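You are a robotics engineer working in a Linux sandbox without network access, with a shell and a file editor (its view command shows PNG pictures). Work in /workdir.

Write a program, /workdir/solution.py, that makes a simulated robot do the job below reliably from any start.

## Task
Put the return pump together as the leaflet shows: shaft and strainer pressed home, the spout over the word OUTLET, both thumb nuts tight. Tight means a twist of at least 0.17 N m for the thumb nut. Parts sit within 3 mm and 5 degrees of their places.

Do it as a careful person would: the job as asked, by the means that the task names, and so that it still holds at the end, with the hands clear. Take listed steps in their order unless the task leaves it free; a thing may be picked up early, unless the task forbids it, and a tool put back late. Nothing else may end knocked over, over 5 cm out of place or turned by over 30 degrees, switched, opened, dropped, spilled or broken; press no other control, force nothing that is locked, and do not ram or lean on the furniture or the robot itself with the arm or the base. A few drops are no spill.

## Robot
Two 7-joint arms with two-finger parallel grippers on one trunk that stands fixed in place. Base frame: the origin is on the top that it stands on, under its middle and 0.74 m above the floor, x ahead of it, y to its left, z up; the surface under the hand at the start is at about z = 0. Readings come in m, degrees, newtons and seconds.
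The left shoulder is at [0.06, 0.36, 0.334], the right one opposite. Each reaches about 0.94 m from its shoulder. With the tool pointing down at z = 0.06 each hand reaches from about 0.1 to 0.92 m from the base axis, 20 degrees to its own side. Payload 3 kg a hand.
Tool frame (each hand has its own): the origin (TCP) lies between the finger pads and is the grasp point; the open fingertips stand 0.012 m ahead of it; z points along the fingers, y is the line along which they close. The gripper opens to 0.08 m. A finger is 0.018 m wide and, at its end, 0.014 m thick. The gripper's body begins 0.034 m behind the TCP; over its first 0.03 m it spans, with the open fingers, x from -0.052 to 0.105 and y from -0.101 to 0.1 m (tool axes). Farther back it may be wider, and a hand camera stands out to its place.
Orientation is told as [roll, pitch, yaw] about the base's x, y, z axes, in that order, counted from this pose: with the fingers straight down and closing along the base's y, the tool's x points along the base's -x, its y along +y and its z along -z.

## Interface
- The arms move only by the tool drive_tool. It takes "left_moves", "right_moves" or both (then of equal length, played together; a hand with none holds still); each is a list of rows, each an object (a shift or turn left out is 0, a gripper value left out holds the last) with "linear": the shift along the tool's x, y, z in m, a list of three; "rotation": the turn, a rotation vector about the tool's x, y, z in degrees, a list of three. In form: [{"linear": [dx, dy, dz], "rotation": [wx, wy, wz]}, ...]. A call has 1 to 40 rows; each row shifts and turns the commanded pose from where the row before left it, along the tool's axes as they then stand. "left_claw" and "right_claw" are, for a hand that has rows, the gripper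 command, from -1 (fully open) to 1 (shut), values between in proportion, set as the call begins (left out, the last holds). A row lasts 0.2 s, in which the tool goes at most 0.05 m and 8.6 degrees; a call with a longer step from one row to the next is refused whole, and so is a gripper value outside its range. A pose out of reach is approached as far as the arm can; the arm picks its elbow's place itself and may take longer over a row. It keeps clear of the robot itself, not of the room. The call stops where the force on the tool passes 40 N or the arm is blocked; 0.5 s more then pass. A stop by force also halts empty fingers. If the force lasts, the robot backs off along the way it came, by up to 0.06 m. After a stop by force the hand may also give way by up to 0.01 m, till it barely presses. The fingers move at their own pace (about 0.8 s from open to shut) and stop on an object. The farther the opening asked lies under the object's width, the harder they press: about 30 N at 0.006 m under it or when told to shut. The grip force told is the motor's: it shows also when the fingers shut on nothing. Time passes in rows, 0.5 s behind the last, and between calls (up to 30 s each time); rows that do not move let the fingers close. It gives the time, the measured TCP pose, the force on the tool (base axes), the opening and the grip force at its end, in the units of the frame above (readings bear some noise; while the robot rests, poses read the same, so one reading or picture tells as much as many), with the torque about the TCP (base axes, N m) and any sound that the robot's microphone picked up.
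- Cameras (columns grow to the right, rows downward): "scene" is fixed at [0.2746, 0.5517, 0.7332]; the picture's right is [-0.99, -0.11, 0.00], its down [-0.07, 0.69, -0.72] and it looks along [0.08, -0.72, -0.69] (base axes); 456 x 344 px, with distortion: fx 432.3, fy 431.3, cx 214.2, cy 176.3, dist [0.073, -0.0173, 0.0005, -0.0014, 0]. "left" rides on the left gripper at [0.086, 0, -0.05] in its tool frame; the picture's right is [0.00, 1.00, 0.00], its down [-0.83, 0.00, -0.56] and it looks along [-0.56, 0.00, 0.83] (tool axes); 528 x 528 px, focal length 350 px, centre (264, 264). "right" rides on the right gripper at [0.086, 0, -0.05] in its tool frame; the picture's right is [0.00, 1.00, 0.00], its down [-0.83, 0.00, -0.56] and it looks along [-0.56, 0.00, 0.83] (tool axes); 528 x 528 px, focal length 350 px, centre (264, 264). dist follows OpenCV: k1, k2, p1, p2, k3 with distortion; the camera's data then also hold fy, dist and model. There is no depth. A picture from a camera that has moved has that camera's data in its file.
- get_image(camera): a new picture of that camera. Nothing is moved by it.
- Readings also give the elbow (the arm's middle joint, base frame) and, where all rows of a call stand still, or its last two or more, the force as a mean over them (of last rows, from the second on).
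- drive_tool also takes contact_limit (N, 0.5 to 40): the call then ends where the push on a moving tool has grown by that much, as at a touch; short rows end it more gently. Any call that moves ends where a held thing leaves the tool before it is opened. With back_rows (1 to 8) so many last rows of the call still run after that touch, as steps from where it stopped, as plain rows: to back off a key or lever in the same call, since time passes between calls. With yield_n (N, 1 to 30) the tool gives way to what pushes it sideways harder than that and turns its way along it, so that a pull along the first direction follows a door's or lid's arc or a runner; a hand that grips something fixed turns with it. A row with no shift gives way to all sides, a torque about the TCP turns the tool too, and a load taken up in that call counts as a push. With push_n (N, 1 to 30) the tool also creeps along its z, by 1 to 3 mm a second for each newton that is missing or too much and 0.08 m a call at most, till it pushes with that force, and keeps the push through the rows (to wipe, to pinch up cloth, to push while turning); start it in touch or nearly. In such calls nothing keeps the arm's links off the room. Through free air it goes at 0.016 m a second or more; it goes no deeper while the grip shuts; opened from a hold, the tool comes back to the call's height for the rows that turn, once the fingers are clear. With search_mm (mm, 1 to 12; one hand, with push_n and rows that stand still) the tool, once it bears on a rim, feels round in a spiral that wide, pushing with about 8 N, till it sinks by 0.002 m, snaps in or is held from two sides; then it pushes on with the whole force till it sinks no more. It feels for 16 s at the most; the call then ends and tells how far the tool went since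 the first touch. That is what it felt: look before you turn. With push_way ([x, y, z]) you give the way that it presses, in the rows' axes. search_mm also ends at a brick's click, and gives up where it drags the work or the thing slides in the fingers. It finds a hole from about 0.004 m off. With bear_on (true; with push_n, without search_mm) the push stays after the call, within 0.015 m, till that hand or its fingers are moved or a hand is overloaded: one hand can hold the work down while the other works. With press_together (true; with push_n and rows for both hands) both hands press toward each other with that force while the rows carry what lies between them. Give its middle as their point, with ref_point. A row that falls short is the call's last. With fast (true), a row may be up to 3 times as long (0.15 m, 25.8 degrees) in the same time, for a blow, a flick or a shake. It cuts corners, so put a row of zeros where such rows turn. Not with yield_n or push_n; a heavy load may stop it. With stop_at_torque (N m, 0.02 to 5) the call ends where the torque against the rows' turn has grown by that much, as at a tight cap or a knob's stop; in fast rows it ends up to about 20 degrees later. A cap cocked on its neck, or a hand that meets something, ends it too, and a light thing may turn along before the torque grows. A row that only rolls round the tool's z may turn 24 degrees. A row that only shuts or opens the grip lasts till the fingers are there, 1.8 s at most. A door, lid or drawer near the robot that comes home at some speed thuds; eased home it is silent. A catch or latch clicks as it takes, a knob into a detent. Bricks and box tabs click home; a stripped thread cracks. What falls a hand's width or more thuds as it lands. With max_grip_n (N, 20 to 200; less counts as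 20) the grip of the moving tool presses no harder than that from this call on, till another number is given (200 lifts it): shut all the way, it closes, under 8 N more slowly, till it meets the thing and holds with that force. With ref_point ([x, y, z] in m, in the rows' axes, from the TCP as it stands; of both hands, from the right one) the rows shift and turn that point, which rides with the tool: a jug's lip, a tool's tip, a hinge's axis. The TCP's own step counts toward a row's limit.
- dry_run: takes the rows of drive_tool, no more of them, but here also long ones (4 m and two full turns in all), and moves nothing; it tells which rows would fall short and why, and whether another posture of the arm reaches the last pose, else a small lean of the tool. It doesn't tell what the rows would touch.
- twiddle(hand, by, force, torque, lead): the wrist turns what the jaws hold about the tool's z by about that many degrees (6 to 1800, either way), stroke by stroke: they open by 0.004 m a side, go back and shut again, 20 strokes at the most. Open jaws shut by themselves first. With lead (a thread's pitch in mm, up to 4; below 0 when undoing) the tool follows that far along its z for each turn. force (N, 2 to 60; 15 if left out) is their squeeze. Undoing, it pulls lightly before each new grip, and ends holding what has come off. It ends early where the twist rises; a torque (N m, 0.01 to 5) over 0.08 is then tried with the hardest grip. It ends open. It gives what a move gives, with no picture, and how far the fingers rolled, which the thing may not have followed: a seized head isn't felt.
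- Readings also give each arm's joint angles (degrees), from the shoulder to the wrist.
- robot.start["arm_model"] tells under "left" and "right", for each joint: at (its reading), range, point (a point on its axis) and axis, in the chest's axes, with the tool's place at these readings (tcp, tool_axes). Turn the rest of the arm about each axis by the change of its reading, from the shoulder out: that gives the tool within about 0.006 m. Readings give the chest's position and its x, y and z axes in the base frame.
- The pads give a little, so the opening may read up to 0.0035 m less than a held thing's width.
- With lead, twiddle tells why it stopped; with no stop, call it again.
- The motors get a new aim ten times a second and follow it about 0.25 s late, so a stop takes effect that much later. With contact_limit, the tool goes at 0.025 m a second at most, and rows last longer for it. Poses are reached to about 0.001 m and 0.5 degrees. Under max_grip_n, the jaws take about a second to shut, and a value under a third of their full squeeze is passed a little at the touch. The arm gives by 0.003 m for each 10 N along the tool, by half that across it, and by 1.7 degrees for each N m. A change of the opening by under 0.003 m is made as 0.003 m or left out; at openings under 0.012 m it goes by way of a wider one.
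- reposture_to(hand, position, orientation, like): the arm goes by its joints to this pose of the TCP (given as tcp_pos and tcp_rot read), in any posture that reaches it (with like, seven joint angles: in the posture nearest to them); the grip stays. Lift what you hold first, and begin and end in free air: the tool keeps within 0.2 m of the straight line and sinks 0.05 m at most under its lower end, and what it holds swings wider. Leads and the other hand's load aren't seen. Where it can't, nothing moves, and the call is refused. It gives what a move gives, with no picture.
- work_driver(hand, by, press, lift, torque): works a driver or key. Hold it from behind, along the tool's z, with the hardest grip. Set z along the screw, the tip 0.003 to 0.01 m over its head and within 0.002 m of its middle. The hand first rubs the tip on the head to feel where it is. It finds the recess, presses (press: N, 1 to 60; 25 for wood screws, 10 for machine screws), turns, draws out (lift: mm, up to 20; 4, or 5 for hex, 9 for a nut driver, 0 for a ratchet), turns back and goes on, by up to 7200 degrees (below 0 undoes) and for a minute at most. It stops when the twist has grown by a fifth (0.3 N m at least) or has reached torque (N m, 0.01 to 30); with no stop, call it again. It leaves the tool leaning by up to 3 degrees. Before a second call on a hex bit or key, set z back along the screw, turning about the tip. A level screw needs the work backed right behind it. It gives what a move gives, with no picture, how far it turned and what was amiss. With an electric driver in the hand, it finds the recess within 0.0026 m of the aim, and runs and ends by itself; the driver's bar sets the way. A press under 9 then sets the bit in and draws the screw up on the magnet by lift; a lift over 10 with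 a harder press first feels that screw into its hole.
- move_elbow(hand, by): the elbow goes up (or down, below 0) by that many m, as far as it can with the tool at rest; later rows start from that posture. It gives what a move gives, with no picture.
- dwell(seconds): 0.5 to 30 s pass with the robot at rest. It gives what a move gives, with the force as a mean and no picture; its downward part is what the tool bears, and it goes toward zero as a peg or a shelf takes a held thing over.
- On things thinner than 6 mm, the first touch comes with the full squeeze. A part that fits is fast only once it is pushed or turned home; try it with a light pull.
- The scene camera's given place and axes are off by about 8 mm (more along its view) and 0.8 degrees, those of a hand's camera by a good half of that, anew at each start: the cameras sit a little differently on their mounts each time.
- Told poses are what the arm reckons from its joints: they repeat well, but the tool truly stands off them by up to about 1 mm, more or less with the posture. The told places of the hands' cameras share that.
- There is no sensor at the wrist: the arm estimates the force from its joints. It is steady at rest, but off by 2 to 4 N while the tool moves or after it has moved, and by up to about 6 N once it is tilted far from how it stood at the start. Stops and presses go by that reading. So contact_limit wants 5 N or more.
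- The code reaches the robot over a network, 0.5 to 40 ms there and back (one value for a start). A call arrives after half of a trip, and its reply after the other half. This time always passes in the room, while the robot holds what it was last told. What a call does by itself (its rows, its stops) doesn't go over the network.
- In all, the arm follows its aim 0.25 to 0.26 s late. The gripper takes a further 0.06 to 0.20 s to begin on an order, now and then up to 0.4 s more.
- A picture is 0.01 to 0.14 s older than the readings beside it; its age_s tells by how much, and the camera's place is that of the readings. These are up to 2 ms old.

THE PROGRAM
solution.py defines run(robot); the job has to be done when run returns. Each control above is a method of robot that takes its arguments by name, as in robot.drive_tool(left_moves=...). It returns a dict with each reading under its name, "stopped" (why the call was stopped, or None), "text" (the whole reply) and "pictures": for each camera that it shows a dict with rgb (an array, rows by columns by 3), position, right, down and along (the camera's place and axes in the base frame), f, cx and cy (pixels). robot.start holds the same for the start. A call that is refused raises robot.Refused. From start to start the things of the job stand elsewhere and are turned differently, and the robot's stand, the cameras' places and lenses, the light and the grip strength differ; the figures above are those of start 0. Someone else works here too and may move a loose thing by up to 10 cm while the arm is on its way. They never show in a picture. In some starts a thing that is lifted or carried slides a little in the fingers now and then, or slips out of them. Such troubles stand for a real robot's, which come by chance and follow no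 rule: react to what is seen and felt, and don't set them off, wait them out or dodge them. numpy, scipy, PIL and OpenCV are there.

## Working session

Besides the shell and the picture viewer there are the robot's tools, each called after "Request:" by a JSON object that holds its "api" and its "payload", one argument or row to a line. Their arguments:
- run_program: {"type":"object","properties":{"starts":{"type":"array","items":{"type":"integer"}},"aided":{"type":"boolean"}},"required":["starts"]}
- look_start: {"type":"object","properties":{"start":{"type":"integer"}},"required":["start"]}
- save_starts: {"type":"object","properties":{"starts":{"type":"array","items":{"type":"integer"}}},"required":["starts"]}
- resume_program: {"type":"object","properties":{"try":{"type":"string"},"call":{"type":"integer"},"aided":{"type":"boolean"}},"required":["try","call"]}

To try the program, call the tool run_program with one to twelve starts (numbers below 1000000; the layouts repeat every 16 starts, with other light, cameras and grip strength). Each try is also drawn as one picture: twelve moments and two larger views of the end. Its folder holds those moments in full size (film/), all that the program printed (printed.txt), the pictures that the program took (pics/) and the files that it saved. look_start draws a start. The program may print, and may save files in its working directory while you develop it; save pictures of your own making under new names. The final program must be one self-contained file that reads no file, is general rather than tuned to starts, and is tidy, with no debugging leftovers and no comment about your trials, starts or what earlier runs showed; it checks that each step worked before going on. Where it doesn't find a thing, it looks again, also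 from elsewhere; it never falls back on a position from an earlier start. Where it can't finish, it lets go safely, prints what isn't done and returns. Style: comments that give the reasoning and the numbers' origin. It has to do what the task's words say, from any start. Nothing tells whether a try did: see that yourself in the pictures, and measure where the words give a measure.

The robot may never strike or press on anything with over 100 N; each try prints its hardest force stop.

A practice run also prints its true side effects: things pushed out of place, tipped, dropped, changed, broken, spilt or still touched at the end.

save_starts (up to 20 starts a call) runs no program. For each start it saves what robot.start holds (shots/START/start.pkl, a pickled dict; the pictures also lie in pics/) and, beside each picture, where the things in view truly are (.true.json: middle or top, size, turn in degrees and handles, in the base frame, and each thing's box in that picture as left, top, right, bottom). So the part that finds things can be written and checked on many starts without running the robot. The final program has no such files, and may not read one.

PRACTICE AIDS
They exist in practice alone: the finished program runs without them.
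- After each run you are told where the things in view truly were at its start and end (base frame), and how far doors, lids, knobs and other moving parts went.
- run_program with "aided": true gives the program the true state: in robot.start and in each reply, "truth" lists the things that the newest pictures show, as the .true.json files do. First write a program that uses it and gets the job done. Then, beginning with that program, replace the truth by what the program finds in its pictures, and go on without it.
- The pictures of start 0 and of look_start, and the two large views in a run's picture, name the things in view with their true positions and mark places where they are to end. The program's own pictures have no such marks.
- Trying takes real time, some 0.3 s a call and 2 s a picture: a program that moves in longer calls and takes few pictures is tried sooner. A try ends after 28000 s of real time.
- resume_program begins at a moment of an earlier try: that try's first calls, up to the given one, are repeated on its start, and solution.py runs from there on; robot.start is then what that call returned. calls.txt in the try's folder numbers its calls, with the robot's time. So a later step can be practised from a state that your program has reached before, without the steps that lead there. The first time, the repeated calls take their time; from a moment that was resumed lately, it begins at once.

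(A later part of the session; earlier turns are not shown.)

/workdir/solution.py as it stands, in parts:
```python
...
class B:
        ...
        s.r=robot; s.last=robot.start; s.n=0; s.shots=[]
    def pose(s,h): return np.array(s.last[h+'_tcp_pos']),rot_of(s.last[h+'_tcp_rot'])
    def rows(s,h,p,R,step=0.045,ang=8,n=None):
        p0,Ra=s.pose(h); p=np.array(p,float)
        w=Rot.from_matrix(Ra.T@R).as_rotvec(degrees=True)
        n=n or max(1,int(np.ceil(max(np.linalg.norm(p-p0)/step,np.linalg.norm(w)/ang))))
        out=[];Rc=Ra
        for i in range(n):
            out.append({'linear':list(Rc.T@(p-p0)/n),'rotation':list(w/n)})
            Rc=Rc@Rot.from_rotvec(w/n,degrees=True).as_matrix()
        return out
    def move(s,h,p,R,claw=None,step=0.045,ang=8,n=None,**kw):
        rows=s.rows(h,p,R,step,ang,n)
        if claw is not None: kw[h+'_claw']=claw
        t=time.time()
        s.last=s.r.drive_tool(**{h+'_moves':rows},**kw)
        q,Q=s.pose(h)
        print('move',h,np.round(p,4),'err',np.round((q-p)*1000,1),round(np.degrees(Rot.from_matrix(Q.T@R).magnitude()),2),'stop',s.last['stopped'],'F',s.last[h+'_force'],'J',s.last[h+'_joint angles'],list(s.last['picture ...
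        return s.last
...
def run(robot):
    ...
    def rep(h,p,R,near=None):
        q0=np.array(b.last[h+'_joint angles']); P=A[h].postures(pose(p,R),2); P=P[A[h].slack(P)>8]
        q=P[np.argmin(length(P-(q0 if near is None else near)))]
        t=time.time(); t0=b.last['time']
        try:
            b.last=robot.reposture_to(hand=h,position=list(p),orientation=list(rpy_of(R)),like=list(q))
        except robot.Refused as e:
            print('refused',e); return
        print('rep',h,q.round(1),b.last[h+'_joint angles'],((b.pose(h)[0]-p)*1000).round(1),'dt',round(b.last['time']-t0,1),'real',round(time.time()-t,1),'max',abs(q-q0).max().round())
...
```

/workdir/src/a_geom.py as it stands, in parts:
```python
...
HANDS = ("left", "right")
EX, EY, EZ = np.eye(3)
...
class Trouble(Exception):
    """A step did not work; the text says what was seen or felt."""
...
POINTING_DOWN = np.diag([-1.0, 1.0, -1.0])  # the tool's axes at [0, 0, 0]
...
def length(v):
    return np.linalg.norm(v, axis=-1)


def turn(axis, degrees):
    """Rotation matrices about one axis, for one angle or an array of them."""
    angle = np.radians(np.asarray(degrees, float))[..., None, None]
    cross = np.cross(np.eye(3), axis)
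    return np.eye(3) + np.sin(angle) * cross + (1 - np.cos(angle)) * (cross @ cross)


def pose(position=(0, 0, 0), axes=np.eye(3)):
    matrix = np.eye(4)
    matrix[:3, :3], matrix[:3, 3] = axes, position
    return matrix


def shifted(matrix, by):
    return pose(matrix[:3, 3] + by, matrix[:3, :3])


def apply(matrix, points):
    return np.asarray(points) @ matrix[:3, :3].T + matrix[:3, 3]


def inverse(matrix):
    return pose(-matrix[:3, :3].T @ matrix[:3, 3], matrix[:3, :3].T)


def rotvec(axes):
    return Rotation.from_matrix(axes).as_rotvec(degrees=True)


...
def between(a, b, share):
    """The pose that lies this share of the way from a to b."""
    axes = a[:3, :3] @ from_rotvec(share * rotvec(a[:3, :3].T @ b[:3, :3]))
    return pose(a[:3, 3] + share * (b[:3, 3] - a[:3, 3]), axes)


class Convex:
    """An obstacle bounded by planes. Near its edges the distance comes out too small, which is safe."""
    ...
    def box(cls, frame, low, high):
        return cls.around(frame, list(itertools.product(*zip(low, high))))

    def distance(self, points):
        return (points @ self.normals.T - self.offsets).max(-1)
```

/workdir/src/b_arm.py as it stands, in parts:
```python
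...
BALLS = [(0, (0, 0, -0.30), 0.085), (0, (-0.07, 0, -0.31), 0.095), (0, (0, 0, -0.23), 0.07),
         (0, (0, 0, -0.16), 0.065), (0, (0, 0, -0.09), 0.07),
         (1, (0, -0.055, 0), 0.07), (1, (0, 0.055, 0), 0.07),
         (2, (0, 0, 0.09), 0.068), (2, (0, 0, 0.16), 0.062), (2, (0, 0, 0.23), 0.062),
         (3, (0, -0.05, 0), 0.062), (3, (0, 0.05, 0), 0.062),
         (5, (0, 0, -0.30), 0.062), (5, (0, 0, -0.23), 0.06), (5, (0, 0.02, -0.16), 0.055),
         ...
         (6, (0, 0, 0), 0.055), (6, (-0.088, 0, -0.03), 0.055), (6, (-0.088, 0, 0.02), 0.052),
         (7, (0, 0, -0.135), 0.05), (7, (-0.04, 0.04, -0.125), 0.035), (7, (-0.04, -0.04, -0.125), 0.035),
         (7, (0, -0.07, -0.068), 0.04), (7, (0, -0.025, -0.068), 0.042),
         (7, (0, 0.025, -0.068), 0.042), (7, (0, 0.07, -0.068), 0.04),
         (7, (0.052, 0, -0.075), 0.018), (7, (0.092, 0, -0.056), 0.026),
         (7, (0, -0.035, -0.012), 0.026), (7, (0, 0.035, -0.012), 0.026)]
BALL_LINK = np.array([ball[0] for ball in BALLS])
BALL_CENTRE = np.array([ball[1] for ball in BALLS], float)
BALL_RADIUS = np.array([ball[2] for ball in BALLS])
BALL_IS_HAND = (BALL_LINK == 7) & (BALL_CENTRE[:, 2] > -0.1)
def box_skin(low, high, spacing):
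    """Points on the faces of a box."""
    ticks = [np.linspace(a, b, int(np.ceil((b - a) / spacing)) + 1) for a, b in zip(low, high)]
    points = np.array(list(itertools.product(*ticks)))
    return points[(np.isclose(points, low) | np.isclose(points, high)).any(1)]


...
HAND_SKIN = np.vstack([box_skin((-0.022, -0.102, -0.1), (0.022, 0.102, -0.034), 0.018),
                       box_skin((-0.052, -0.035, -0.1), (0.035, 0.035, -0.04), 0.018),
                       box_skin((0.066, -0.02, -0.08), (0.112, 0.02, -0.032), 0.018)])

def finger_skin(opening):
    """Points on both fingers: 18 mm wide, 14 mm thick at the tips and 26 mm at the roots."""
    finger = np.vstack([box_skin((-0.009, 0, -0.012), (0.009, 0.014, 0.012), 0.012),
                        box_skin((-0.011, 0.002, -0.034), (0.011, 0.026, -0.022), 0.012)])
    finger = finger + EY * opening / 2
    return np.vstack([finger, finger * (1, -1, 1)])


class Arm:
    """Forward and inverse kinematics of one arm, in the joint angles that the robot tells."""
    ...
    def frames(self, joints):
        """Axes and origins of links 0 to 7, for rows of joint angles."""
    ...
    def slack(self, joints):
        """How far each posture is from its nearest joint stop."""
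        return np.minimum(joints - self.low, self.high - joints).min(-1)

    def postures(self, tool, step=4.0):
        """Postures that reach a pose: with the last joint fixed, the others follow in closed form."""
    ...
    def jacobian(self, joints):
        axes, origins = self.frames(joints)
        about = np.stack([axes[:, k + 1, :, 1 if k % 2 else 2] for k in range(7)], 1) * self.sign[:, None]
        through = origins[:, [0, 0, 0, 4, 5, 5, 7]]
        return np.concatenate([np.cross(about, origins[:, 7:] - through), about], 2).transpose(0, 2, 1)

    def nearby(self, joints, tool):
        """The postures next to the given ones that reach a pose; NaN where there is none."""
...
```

View /workdir/pics/m.png

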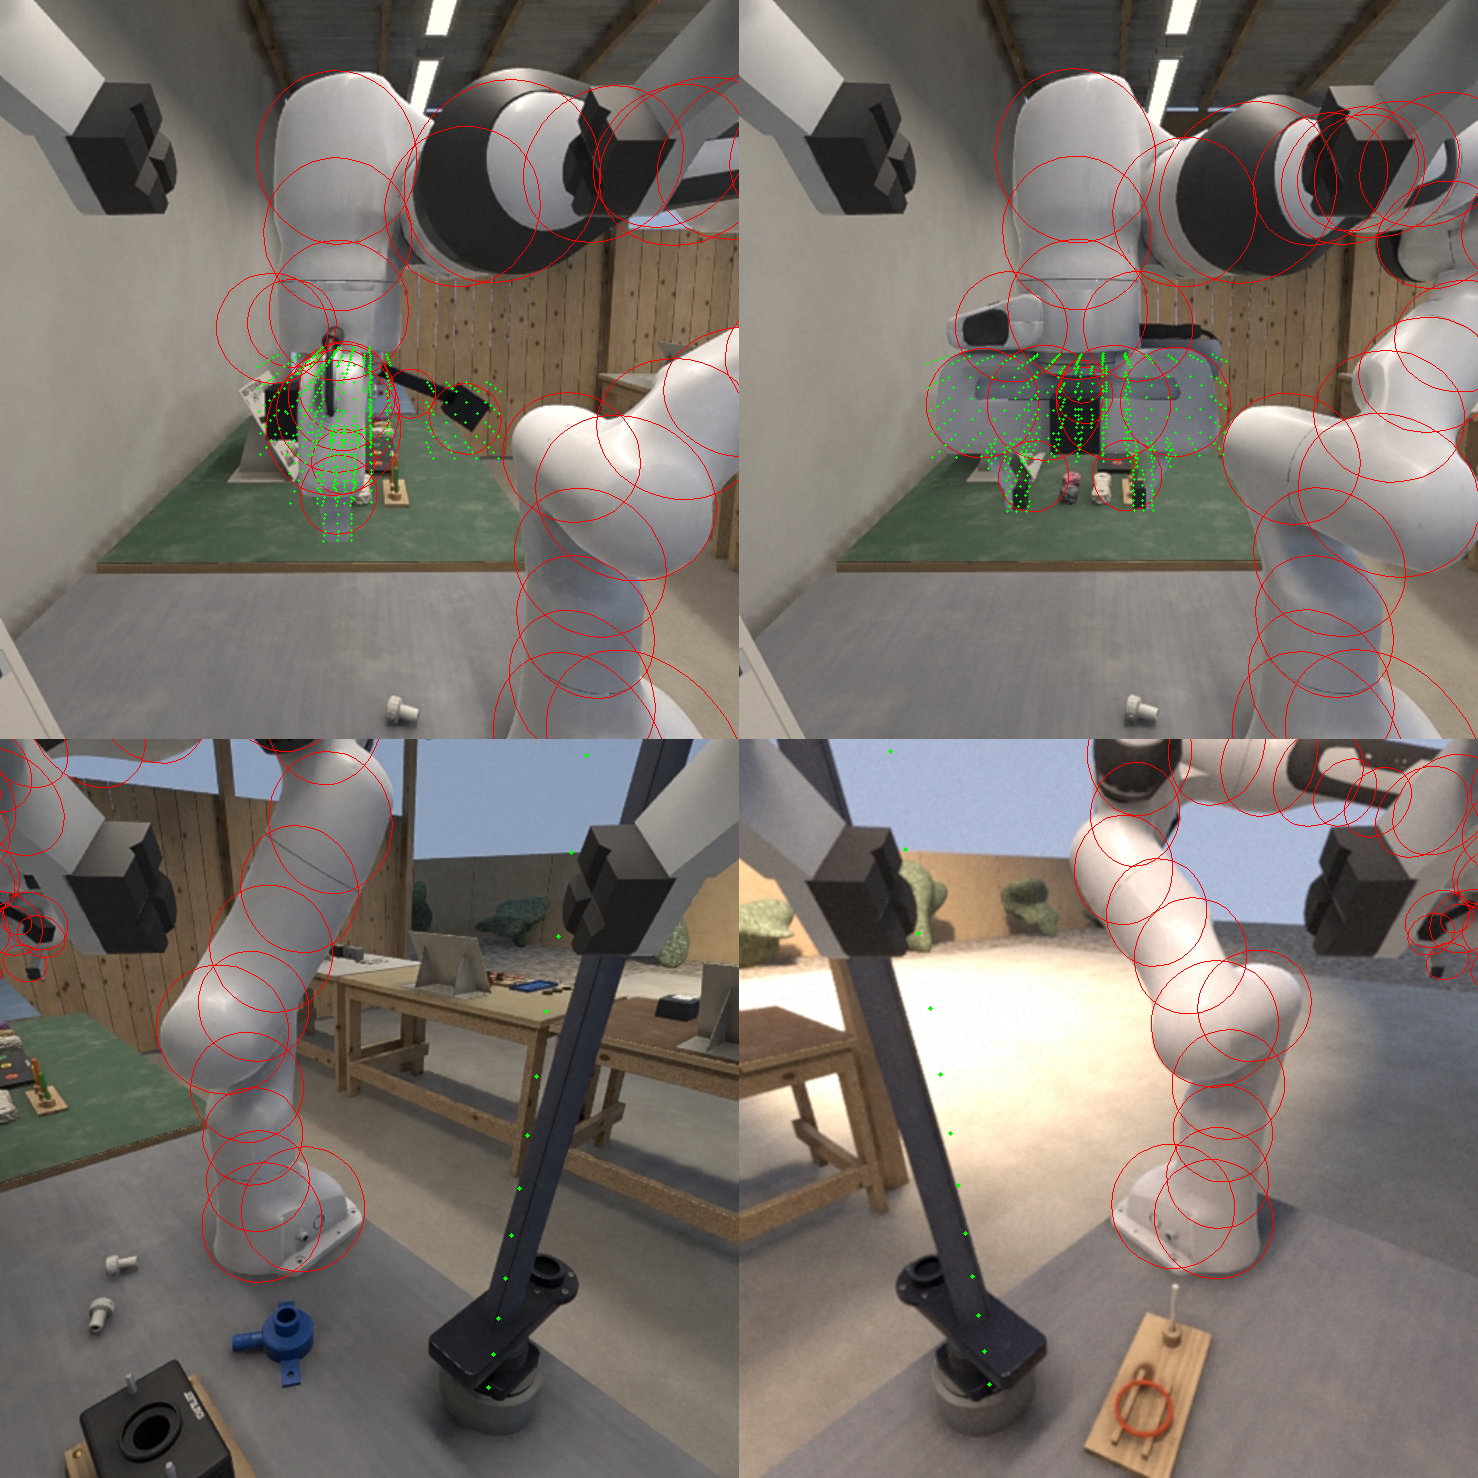

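```bash
cd /workdir; python3 - <<'E'
import re
s=open('src/b_arm.py').read()
s=s.replace("""box_skin((-0.052, -0.035, -0.1), (0.035, 0.035, -0.04), 0.018)""","""box_skin((-0.052, -0.02, -0.1), (0.03, 0.02, -0.036), 0.018)""")
s=s.replace("""box_skin((0.066, -0.02, -0.08), (0.112, 0.02, -0.032), 0.018)""","""box_skin((0.072, -0.016, -0.075), (0.108, 0.016, -0.036), 0.018)""")
s=s.replace("(7, (0.052, 0, -0.075), 0.018), (7, (0.092, 0, -0.056), 0.026),","(7, (-0.036, 0, -0.058), 0.03), (7, (0.052, 0, -0.075), 0.018), (7, (0.092, 0, -0.056), 0.026),")
s=s.replace("(7, (-0.04, 0.04, -0.125), 0.035), (7, (-0.04, -0.04, -0.125), 0.035)","(7, (-0.04, 0.045, -0.12), 0.033), (7, (-0.04, -0.045, -0.12), 0.033)")
s=s.replace("(1, (0, -0.055, 0), 0.07), (1, (0, 0.055, 0), 0.07)","(1, (0, -0.062, 0), 0.068), (1, (0, 0.062, 0), 0.068)")
open('src/b_arm.py','w').write(s)
E
cat > src/c_move.py <<'E'
# ------------------------------------------------------------------ moving without knocking things
OPEN = 0.08  # the gripper's full opening
# The trunk as the hand cameras show it: a foot, a bracket and a pole that leans back by 7 degrees.
TRUNK = [Convex.box(pose(), (-0.065, -0.052, 0), (0.045, 0.052, 0.08)),
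         Convex.box(pose(), (-0.135, -0.035, 0.07), (0.075, 0.035, 0.115)),
         Convex.box(pose((-0.012, 0, 0.1), turn(EY, -7)), (-0.022, -0.022, 0), (0.022, 0.022, 1.0))]
# A wall stands behind the bench, beyond the leaflet.
WALL = Convex(pose(), [-EX], [-0.78])
# Folded out to its own side, an arm leaves the whole work area to the other one.
PARKED = np.array([-95.0, -15, 0, 125, 0, 70, 0])
# Loose parts stand up to 92 mm tall and may have been moved, so free travel stays above them.
TRAVEL_FLOOR = 0.095
TRAVEL_MARGIN = 0.025
# Pairs of balls of one arm that can meet.
_near, _far = np.meshgrid(np.arange(len(BALLS)), np.arange(len(BALLS)), indexing="ij")
_can_meet = (((BALL_LINK[_near] <= 2) & (BALL_LINK[_far] >= 5) & (BALL_CENTRE[_far, 2] > -0.2))
             | (np.isin(BALL_LINK[_near], (3, 5)) & (BALL_CENTRE[_near, 2] < -0.1) & BALL_IS_HAND[_far]))
SELF_PAIRS = _near[_can_meet], _far[_can_meet]


def other(hand):
    return HANDS[1 - HANDS.index(hand)]


def shortfall(value, wanted):
    """0 from the wanted value on, rising to 1 where nothing is left."""
    return np.clip(1 - value / wanted, 0, None) ** 2


class Mover:
    """Both arms, the obstacles known so far, and the robot's latest readings."""

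    def __init__(self, robot):
        self.robot = robot
        self.now = dict(robot.start)
        self.arms = {hand: Arm(hand, robot.start) for hand in HANDS}
        self.obstacles = {}  # name: Convex pieces
        self.load = {hand: np.zeros((0, 3)) for hand in HANDS}  # points of a held part, tool frame
        self.random = np.random.default_rng(0)

    def call(self, control, **arguments):
        try:
            reply = getattr(self.robot, control)(**arguments)
        except self.robot.Refused as refusal:
            raise Trouble(f"{control} was refused: {refusal}") from refusal
        self.now.update(reply)
        return reply

    def tool(self, hand):
        axes = Rotation.from_euler("xyz", self.now[hand + "_tcp_rot"], degrees=True).as_matrix()
        return pose(self.now[hand + "_tcp_pos"], axes @ POINTING_DOWN)

    def joints(self, hand):
        return np.array(self.now[hand + "_joint angles"], float)

    def gap(self, hand):
        return self.now[hand + "_finger_gap"]

    def force(self, hand):
        return np.array(self.now[hand + "_force"], float)

    # -- clearances

    def pieces(self, skip=()):
        known = [piece for name, pieces in self.obstacles.items() if name not in skip for piece in pieces]
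        return known + TRUNK + [WALL]

    def hand_room(self, tool, opening, skip=()):
        """Clearance of the gripper's body, and of its fingers, which may come close to the table."""
        rooms = []
        for skin, lift in ((HAND_SKIN, 0.0), (finger_skin(opening), 0.01)):
            points = apply(tool, skin)
            rooms.append(min([points[:, 2].min() + lift] + [p.distance(points).min() for p in self.pieces(skip)]))
        return min(rooms)

    def arm_room(self, hand, joints, travelling=False, neighbour=None):
        """Clearance of each posture; at work the gripper itself is left to hand_room."""
        arm = self.arms[hand]
        balls = arm.balls(joints)
        near, far = SELF_PAIRS
        room = (length(balls[:, near] - balls[:, far]) - BALL_RADIUS[near] - BALL_RADIUS[far]).min(1)
        moving = BALL_LINK > 0
        centres, radii, is_hand = balls[:, moving], BALL_RADIUS[moving], BALL_IS_HAND[moving]
        if len(self.load[hand]):
            axes, origins = arm.frames(joints)
            held = origins[:, 7:] + self.load[hand] @ axes[:, 7].transpose(0, 2, 1)
            fixed = BALL_LINK <= 2
            room = np.minimum(room, (length(held[:, :, None] - balls[:, None, fixed])
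                                     - BALL_RADIUS[fixed]).min((1, 2)))
            centres = np.concatenate([centres, held], 1)
            radii, is_hand = np.r_[radii, np.zeros(held.shape[1])], np.r_[is_hand, np.ones(held.shape[1], bool)]
        others = self.arms[other(hand)].balls(self.joints(other(hand)) if neighbour is None else neighbour)[0]
        room = np.minimum(room, (length(centres[:, :, None] - others) - radii[:, None] - BALL_RADIUS).min((1, 2)))
        if not travelling:
            centres, radii = centres[:, ~is_hand], radii[~is_hand]
        floor = TRAVEL_FLOOR - TRAVEL_MARGIN if travelling else 0.0
        room = np.minimum(room, (centres[..., 2] - floor - radii).min(1))
        for piece in self.pieces():
            room = np.minimum(room, (piece.distance(centres) - radii).min(1))
        return room

    def best_posture(self, hand, tools, start=None):
        """Cost and posture at the first of some poses that the arm is to pass in straight lines."""
        arm = self.arms[hand]
        joints = arm.postures(tools[-1], step=6.0)
        joints = joints[arm.slack(joints) > 3]
        cost = np.zeros(len(joints))
        for k, tool in enumerate(tools[::-1]):
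            if k and len(joints):
                joints = arm.nearby(joints, tool)
                reached = np.nan_to_num(arm.slack(joints), nan=-1) > 3
                joints, cost = joints[reached], cost[reached]
            if not len(joints):
                return np.inf, None
            room = self.arm_room(hand, joints, k == len(tools) - 1, PARKED)
            # Near a singular posture the arm follows straight lines badly and misjudges forces.
            agility = np.linalg.svd(arm.jacobian(joints) * np.array([1, 1, 1, 0.3, 0.3, 0.3])[:, None])[1][:, -1]
            here = 6 * shortfall(room, 0.04) + 4 * shortfall(arm.slack(joints), 22) + 6 * shortfall(agility, 0.07)
            joints, cost = joints[room > 0.004], np.maximum(cost, here)[room > 0.004]
        if not len(joints):
            return np.inf, None
        # Prefer the elbow up, as the robot itself does, and a short way there.
        start = self.joints(hand) if start is None else start
        cost = cost + (joints[:, 2] / 90) ** 2 + (joints[:, 1] / 120) ** 2 + np.abs(joints - start).max(1) / 300
        return cost.min(), joints[cost.argmin()]

    # -- travel in joint space

    def path(self, hand, goal):
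        """Joint waypoints with clear straight ways between them (two growing trees, then shortcuts)."""
        arm, start = self.arms[hand], self.joints(hand)
        ends = np.array([start, goal])
        end_room = self.arm_room(hand, ends, True)

        def clear(a, b):
            way = np.linspace(a, b, int(np.abs(b - a).max() / 2) + 2)
            # The margin builds up gradually from an end that is itself close to something.
            from_ends = np.abs(way[:, None] - ends).max(2)
            wanted = np.minimum(TRAVEL_MARGIN, (end_room - 0.003 + from_ends * 0.0006).min(1))
            return (self.arm_room(hand, way, True) >= wanted).all()

        if clear(start, goal):
            return [goal]
        trees = [[[start]], [[goal]]]  # each branch lists the waypoints from its root
        for attempt in range(1500):
            grown, facing = trees[attempt % 2], trees[1 - attempt % 2]
            aim = self.random.normal(ends[attempt % 2] * 0.5 + ends.mean(0) * 0.5, 25 + attempt / 10)
            aim = np.clip(aim, arm.low + 8, arm.high - 8)
            branch = min(grown, key=lambda b: length(b[-1] - aim))
            point = branch[-1] + (aim - branch[-1]) * min(1, self.random.uniform(15, 70) / length(aim - branch[-1]))
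            if not clear(branch[-1], point):
                continue
            grown.append(branch + [point])
            partner = min(facing, key=lambda b: length(b[-1] - point))
            if clear(point, partner[-1]):
                way = grown[-1] + partner[::-1]
                way = way[::-1] if attempt % 2 else way
                short, k = [], 0
                while k < len(way) - 1:
                    k = next(j for j in range(len(way) - 1, k, -1) if j == k + 1 or clear(way[k], way[j]))
                    short.append(way[k])
                return short
        raise Trouble(f"no clear way for the {hand} arm")

    def travel(self, hand, goal):
        """Go to a posture, in legs so short that the robot takes each by the direct way that was checked."""
        arm = self.arms[hand]
        for corner in self.path(hand, goal):
            start = self.joints(hand)
            if np.abs(corner - start).max() < 1:
                continue
            for joints in np.linspace(start, corner, int(np.abs(corner - start).max() / 55) + 2)[1:]:
                tool = arm.tool(joints)
                angles = Rotation.from_matrix(tool[:3, :3] @ POINTING_DOWN).as_euler("xyz", degrees=True)
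                reply = self.call("reposture_to", hand=hand, position=tool[:3, 3].tolist(),
                                  orientation=angles.tolist(), like=joints.tolist())
                if reply["stopped"] or np.abs(self.joints(hand) - joints).max() > 20:
                    raise Trouble(f"the {hand} arm did not arrive: {reply['stopped']}")

    def park(self, hand):
        if np.abs(self.joints(hand) - PARKED).max() > 10:
            self.travel(hand, PARKED)

    # -- straight moves

    def rows(self, hand, targets, step, turn_step=8.0):
        rows, here = [], self.tool(hand)
        for target in targets:
            way, twist = target[:3, 3] - here[:3, 3], rotvec(here[:3, :3].T @ target[:3, :3])
            count = int(max(length(way) / step, length(twist) / turn_step)) + 1
            rows += [{"linear": (between(here, target, k / count)[:3, :3].T @ way / count).tolist(),
                      "rotation": (twist / count).tolist()} for k in range(count)]
            here = target
        return rows

    def drive(self, hand, rows, opening=None, **options):
        if opening is not None:
            options[hand + "_claw"] = float(np.clip(1 - 2 * opening / OPEN, -1, 1))
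        return self.call("drive_tool", **{hand + "_moves": rows}, **options)

    def line(self, hand, *targets, step=0.025, **options):
        return self.drive(hand, self.rows(hand, targets, step), **options)

    def in_reach(self, hand, *targets):
        reply = self.call("dry_run", **{hand + "_moves": self.rows(hand, targets, 0.02)})
        return "fall short" not in reply["text"]

    def fingers(self, hand, opening, **options):
        return self.drive(hand, [{"linear": [0, 0, 0]}], opening, **options)


E
cat > dev/truth.py <<'E'
CAMERA_ON_TOOL = pose((0.086, 0, -0.05), np.array([[0, 1, 0], [-0.8263, 0, -0.5633], [-0.5633, 0, 0.8263]]).T)
def viewpoint(target,dist,az,el):
    along=turn(EZ,az)@turn(EY,el)@EX; right=turn(EZ,az)@EY
    return pose(np.array(target)-dist*along,np.c_[right,np.cross(along,right),along])@inverse(CAMERA_ON_TOOL)
E
cat src/a_geom.py src/b_arm.py src/c_move.py dev/truth.py > solution.py; cat >> solution.py <<'E'
import pickle,time
def run(robot):
    m=Mover(robot); shots=[]
    m.obstacles['leaflet']=[Convex.box(pose(),(0.38,-0.5,0),(0.8,0.55,0.27))]
    m.obstacles['body']=[Convex.box(pose(),(0.15,-0.4,0),(0.45,0.4,0.11))]
    def snap(h):
        r=robot.get_image(camera=h); shots.append((h,r['pictures'][h],{k:m.now[k] for k in m.now if k.startswith(HANDS)}))
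    for h in HANDS: m.line(h,shifted(m.tool(h),EZ*max(0,0.42-m.tool(h)[2,3])),step=0.045)
    m.park('right')
    for h,sg in (('left',1),('right',-1)):
        for x,y,el in ((0.2,0.62,90),(0.32,0.38,90),(0.34,0.1,90),(0.14,-0.12,75)):
            t=time.time()
            c=[m.best_posture(h,[viewpoint((x,y*sg,0),0.5,az,el)])+(az,) for az in (range(0,360,30) if el==90 else [180])]
            c=min(c,key=lambda a:a[0]); t1=time.time()
            m.travel(h,c[1]); print(h,round(c[0],2),c[2],c[1].round(),np.abs(m.joints(h)-c[1]).max().round(1),round(t1-t,1),round(time.time()-t1,1)); snap(h)
        if h=='left': m.park(h)
    pickle.dump(shots,open('shots.pkl','wb'))
    T0=m.tool(h)
    for k in range(3):
        T=shifted(T0,[0.02*k,0.01*k,0.02])
        for i in range(4):
            m.line(h,T); U=m.tool(h); print(k,i,((U-T)[:3,3]*1000).round(1).tolist(),rotvec(T[:3,:3].T@U[:3,:3]).round(2).tolist(),m.joints(h).tolist(),m.force(h).tolist())
    for i in range(3):
        m.drive(h,[{'linear':[0,0,0]}]); U=m.tool(h); print('zero',((U-T)[:3,3]*1000).round(1).tolist(),m.joints(h).tolist())
E
```

```text
(no output)
```

Request:
{"api": "run_program", "payload": {
  "starts": [0]
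}}

```text
start 0: the program ran to its end; ended at 50 s after 43 calls; force stops 0; side effects: none; picture: runs/005_start0/film.png
truly, at the start (base frame, m): impeller middle [0.296, 0.044, 0.033], turned -42.0 degrees; orange seal ring middle [0.145, 0.077, 0.021], turned -74.0 degrees; blue pump cover middle [0.142, -0.193, 0.021], turned 61.0 degrees; ceramic shaft middle [0.119, 0.166, 0.051], turned -74.0 degrees; thumb nut middle [0.285, -0.353, 0.013], turned 62.0 degrees; thumb nut middle [0.237, -0.427, 0.013], turned 158.0 degrees; intake strainer middle [0.447, -0.345, 0.018], turned 138.0 degrees; leaflet middle [0.577, -0.037, 0.133], turned -106.0 degrees
truly, at the end (base frame, m): impeller middle [0.296, 0.044, 0.033], turned -42.0 degrees; orange seal ring middle [0.145, 0.077, 0.021], turned -74.0 degrees; blue pump cover middle [0.142, -0.193, 0.021], turned 61.0 degrees; ceramic shaft middle [0.119, 0.166, 0.051], turned -74.0 degrees; thumb nut middle [0.285, -0.353, 0.013], turned 62.0 degrees; thumb nut middle [0.237, -0.427, 0.013], turned 158.0 degrees; intake strainer middle [0.447, -0.345, 0.018], turned 138.0 degrees; pump parts holder middle [0.135, 0.11, 0.014], turned -74.0 degrees
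left 0.3 30 [-38. -20. -10. 126. -13. 106. -17.] 1.4 0.0 2.6
left 0.13 0 [-10. -23.   7. 129.  -0. 108.  -5.] 0.3 0.0 1.4
left 0.2 30 [ 22. -18.   1. 126.  27.  93.  49.] 1.1 0.0 1.2
left 0.51 180 [ 66. -13.  12. 124. -18.  66. -95.] 1.6 0.0 3.3
right 0.15 270 [-67. -19.  -4. 125.  10. 106.  19.] 1.9 0.0 1.0
right 0.18 300 [-33. -32.   6. 137.  21. 104.  31.] 1.1 0.0 1.1
right 0.19 330 [ -7. -20.  26. 126.  33.  97.  43.] 0.9 0.0 1.2
right 0.49 180 [ 66. -13.  12. 124. -18.  66. -95.] 1.6 0.0 3.3
0 0 [0.0, 0.6, -0.5] [-0.1, -0.1, -0.0] [64.4, -13.7, 13.9, 121.4, -16.8, 68.8, -96.2] [0.5, 1.2, -0.1]
0 1 [0.0, 0.7, 0.5] [-0.1, -0.1, -0.0] [64.4, -13.7, 13.9, 121.3, -16.8, 68.9, -96.3] [0.4, 1.3, 1.4]
0 2 [0.1, -0.5, -0.7] [-0.1, -0.1, -0.0] [64.4, -13.9, 13.9, 121.6, -16.7, 68.7, -96.3] [-0.5, 0.5, 0.7]
0 3 [-0.1, 0.2, -0.0] [0.33, 0.3, 0.19] [64.3, -14.1, 14.0, 121.9, -17.0, 68.2, -96.0] [-0.4, -0.4, -1.8]
1 0 [0.4, -0.2, 0.6] [-0.17, -0.3, -0.09] [63.4, -11.3, 13.1, 118.9, -17.3, 68.6, -97.9] [-1.0, 0.7, 0.0]
1 1 [-0.7, -0.2, -0.2] [-0.17, 0.3, -0.09] [63.4, -11.4, 13.3, 119.2, -17.8, 68.3, -97.4] [0.4, 1.5, -0.3]
1 2 [0.3, 0.9, -0.1] [0.27, -0.3, 0.1] [63.3, -11.4, 13.1, 119.2, -17.2, 67.8, -97.8] [0.2, 1.5, -0.6]
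1 3 [-0.3, -0.4, -0.0] [-0.07, 0.3, -0.09] [63.3, -11.4, 13.3, 119.2, -17.8, 68.3, -97.4] [-1.1, 0.4, -0.4]
2 0 [0.7, 0.1, -0.5] [-0.23, -0.3, -0.19] [62.3, -8.6, 12.4, 116.4, -18.0, 68.0, -99.3] [0.4, 0.9, -1.4]
2 1 [-0.6, -0.1, 0.5] [0.37, 0.2, 0.09] [62.3, -9.1, 12.5, 117.0, -18.3, 67.3, -98.8] [1.4, 0.4, -1.0]
2 2 [0.7, -0.2, 0.4] [-0.13, -0.2, -0.19] [62.3, -8.7, 12.5, 116.4, -18.0, 68.0, -99.3] [0.6, 0.1, -0.2]
2 3 [-0.6, -0.1, -0.4] [0.23, 0.2, 0.47] [62.3, -9.0, 12.6, 117.0, -18.3, 67.4, -98.2] [0.6, 1.7, -0.9]
zero [-0.6, 0.0, -0.6] [62.3, -9.0, 12.6, 117.0, -18.3, 67.4, -98.3]
zero [-0.6, 0.0, -0.6] [62.3, -9.0, 12.6, 117.0, -18.3, 67.4, -98.3]
zero [-0.6, 0.0, -0.6] [62.3, -9.0, 12.6, 117.0, -18.3, 67.4, -98.3]
```

```bash
cd /workdir; python3 - <<'E'
s=open('solution.py').read()
s=s[:s.index("    T0=m.tool(h)\n")]
s+='''    if abs(robot.start['left_tcp_pos'][1]-0.0651)>1e-3: return
    T0=m.tool(h)
    for ax in (EX,EZ):
      for sg in (1,-1):
        o=[]
        for i in range(6):
            m.drive(h,[{'linear':(m.tool(h)[:3,:3].T@ax*sg*0.0003).tolist()}]); o.append(((m.tool(h)-T0)[:3,3]*1000).round(1).tolist())
        print(o)
    for sg in (1,1,1,-1,-1,-1):
        m.drive(h,[{'linear':(m.tool(h)[:3,:3].T@EZ*sg*0.002).tolist()}]*5); print(((m.tool(h)-T0)[:3,3]*1000).round(1).tolist(),m.force(h))
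'''
s=s.replace("print(h,round(c[0],2),c[2],c[1].round(),np.abs(m.joints(h)-c[1]).max().round(1),round(t1-t,1),round(time.time()-t1,1)); ","")
open('solution.py','w').write(s)
E
```

```text
(no output)
```

Request:
{"api": "run_program", "payload": {
  "starts": [1,2,3],
  "aided": true
}}

```text
start 1: the program ran to its end; ended at 67 s after 58 calls; force stops 0; side effects: none; picture: runs/006_start1/film.png
truly, at the start (base frame, m): impeller middle [0.459, 0.158, 0.033], turned 159.0 degrees; orange seal ring middle [0.12, 0.164, 0.021], turned -106.0 degrees; blue pump cover middle [0.392, -0.161, 0.021], turned 116.0 degrees; ceramic shaft middle [0.146, 0.254, 0.051], turned -106.0 degrees; thumb nut middle [0.248, -0.341, 0.013], turned 43.0 degrees; thumb nut middle [0.398, -0.494, 0.013], turned -46.0 degrees; intake strainer middle [0.224, -0.225, 0.018], turned 157.0 degrees; leaflet middle [0.578, -0.157, 0.133], turned -91.0 degrees
truly, at the end (base frame, m): impeller middle [0.459, 0.158, 0.033], turned 159.0 degrees; orange seal ring middle [0.12, 0.164, 0.021], turned -106.0 degrees; blue pump cover middle [0.392, -0.161, 0.021], turned 116.0 degrees; ceramic shaft middle [0.146, 0.254, 0.051], turned -106.0 degrees; thumb nut middle [0.248, -0.341, 0.013], turned 43.0 degrees; thumb nut middle [0.398, -0.494, 0.013], turned -46.0 degrees; intake strainer middle [0.224, -0.225, 0.018], turned 157.0 degrees; pump parts holder middle [0.13, 0.198, 0.014], turned -106.0 degrees
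[[0.3, -0.2, 0.1], [0.3, -0.2, 0.1], [1.5, -0.3, 0.1], [1.4, -0.3, 0.0], [1.4, -0.3, 0.1], [2.5, -0.7, 0.1]]
[[2.4, -0.7, 0.1], [1.2, -0.3, 0.0], [1.3, -0.3, 0.0], [1.3, -0.3, 0.0], [0.2, -0.1, 0.1], [0.3, -0.1, 0.1]]
[[0.3, -0.1, 0.1], [0.3, -0.3, 0.9], [0.3, -0.3, 0.9], [0.3, -0.3, 0.9], [0.0, -0.2, 1.8], [0.0, -0.2, 1.7]]
[[0.0, -0.2, 1.7], [0.0, -0.2, 1.7], [0.4, -0.2, 0.7], [0.4, -0.2, 0.8], [0.4, -0.2, 0.8], [0.4, -0.2, 0.8]]
[0.2, -0.3, 10.2] [-0.3 -0.2 -1.3]
[0.4, -0.6, 20.1] [ 0.5 -0.6 -0.9]
[0.2, -0.4, 31.0] [-1.   0.2  0.1]
[0.1, 0.0, 20.4] [-0.8  0.8  1.8]
[0.1, -0.1, 10.3] [-1.   1.9  1.4]
[0.0, -0.5, 0.1] [-1.   1.2  1.6]

start 2: the program ran to its end; ended at 39 s after 28 calls; force stops 0; side effects: none; picture: runs/006_start2/film.png
truly, at the start (base frame, m): impeller middle [0.207, 0.318, 0.033], turned 159.0 degrees; orange seal ring middle [0.353, 0.368, 0.021], turned -109.0 degrees; ceramic shaft middle [0.384, 0.456, 0.051], turned -109.0 degrees; thumb nut middle [0.24, -0.003, 0.013], turned 83.0 degrees; thumb nut middle [0.084, -0.039, 0.013], turned 64.0 degrees; intake strainer middle [0.373, -0.022, 0.018], turned 35.0 degrees; leaflet middle [0.62, 0.069, 0.133], turned -95.0 degrees; pump parts holder middle [0.365, 0.401, 0.014], turned -109.0 degrees
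truly, at the end (base frame, m): impeller middle [0.207, 0.318, 0.033], turned 159.0 degrees; orange seal ring middle [0.353, 0.368, 0.021], turned -109.0 degrees; blue pump cover middle [0.215, -0.24, 0.021], turned 131.0 degrees; ceramic shaft middle [0.384, 0.456, 0.051], turned -109.0 degrees; thumb nut middle [0.24, -0.003, 0.013], turned 83.0 degrees; thumb nut middle [0.084, -0.039, 0.013], turned 64.0 degrees; intake strainer middle [0.373, -0.022, 0.018], turned 35.0 degrees

start 3: the program ran to its end; ended at 37 s after 27 calls; force stops 0; side effects: none; picture: runs/006_start3/film.png
truly, at the start (base frame, m): impeller middle [0.294, 0.348, 0.033], turned -131.0 degrees; orange seal ring middle [0.153, 0.472, 0.021], turned -116.0 degrees; blue pump cover middle [0.294, -0.034, 0.021], turned 11.0 degrees; ceramic shaft middle [0.194, 0.555, 0.051], turned -116.0 degrees; thumb nut middle [0.369, -0.19, 0.013], turned 103.0 degrees; thumb nut middle [0.27, -0.142, 0.013], turned 19.0 degrees; intake strainer middle [0.191, -0.249, 0.018], turned 74.0 degrees
truly, at the end (base frame, m): impeller middle [0.294, 0.348, 0.033], turned -131.0 degrees; orange seal ring middle [0.153, 0.472, 0.021], turned -116.0 degrees; blue pump cover middle [0.294, -0.034, 0.021], turned 11.0 degrees; ceramic shaft middle [0.194, 0.555, 0.051], turned -116.0 degrees; thumb nut middle [0.369, -0.19, 0.013], turned 103.0 degrees; thumb nut middle [0.27, -0.142, 0.013], turned 19.0 degrees; intake strainer middle [0.191, -0.249, 0.018], turned 74.0 degrees
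```

```bash
ls /workdir/runs
```

```text
002_start0
003_start0
004_start0
005_start0
006_start1
006_start2
006_start3
```

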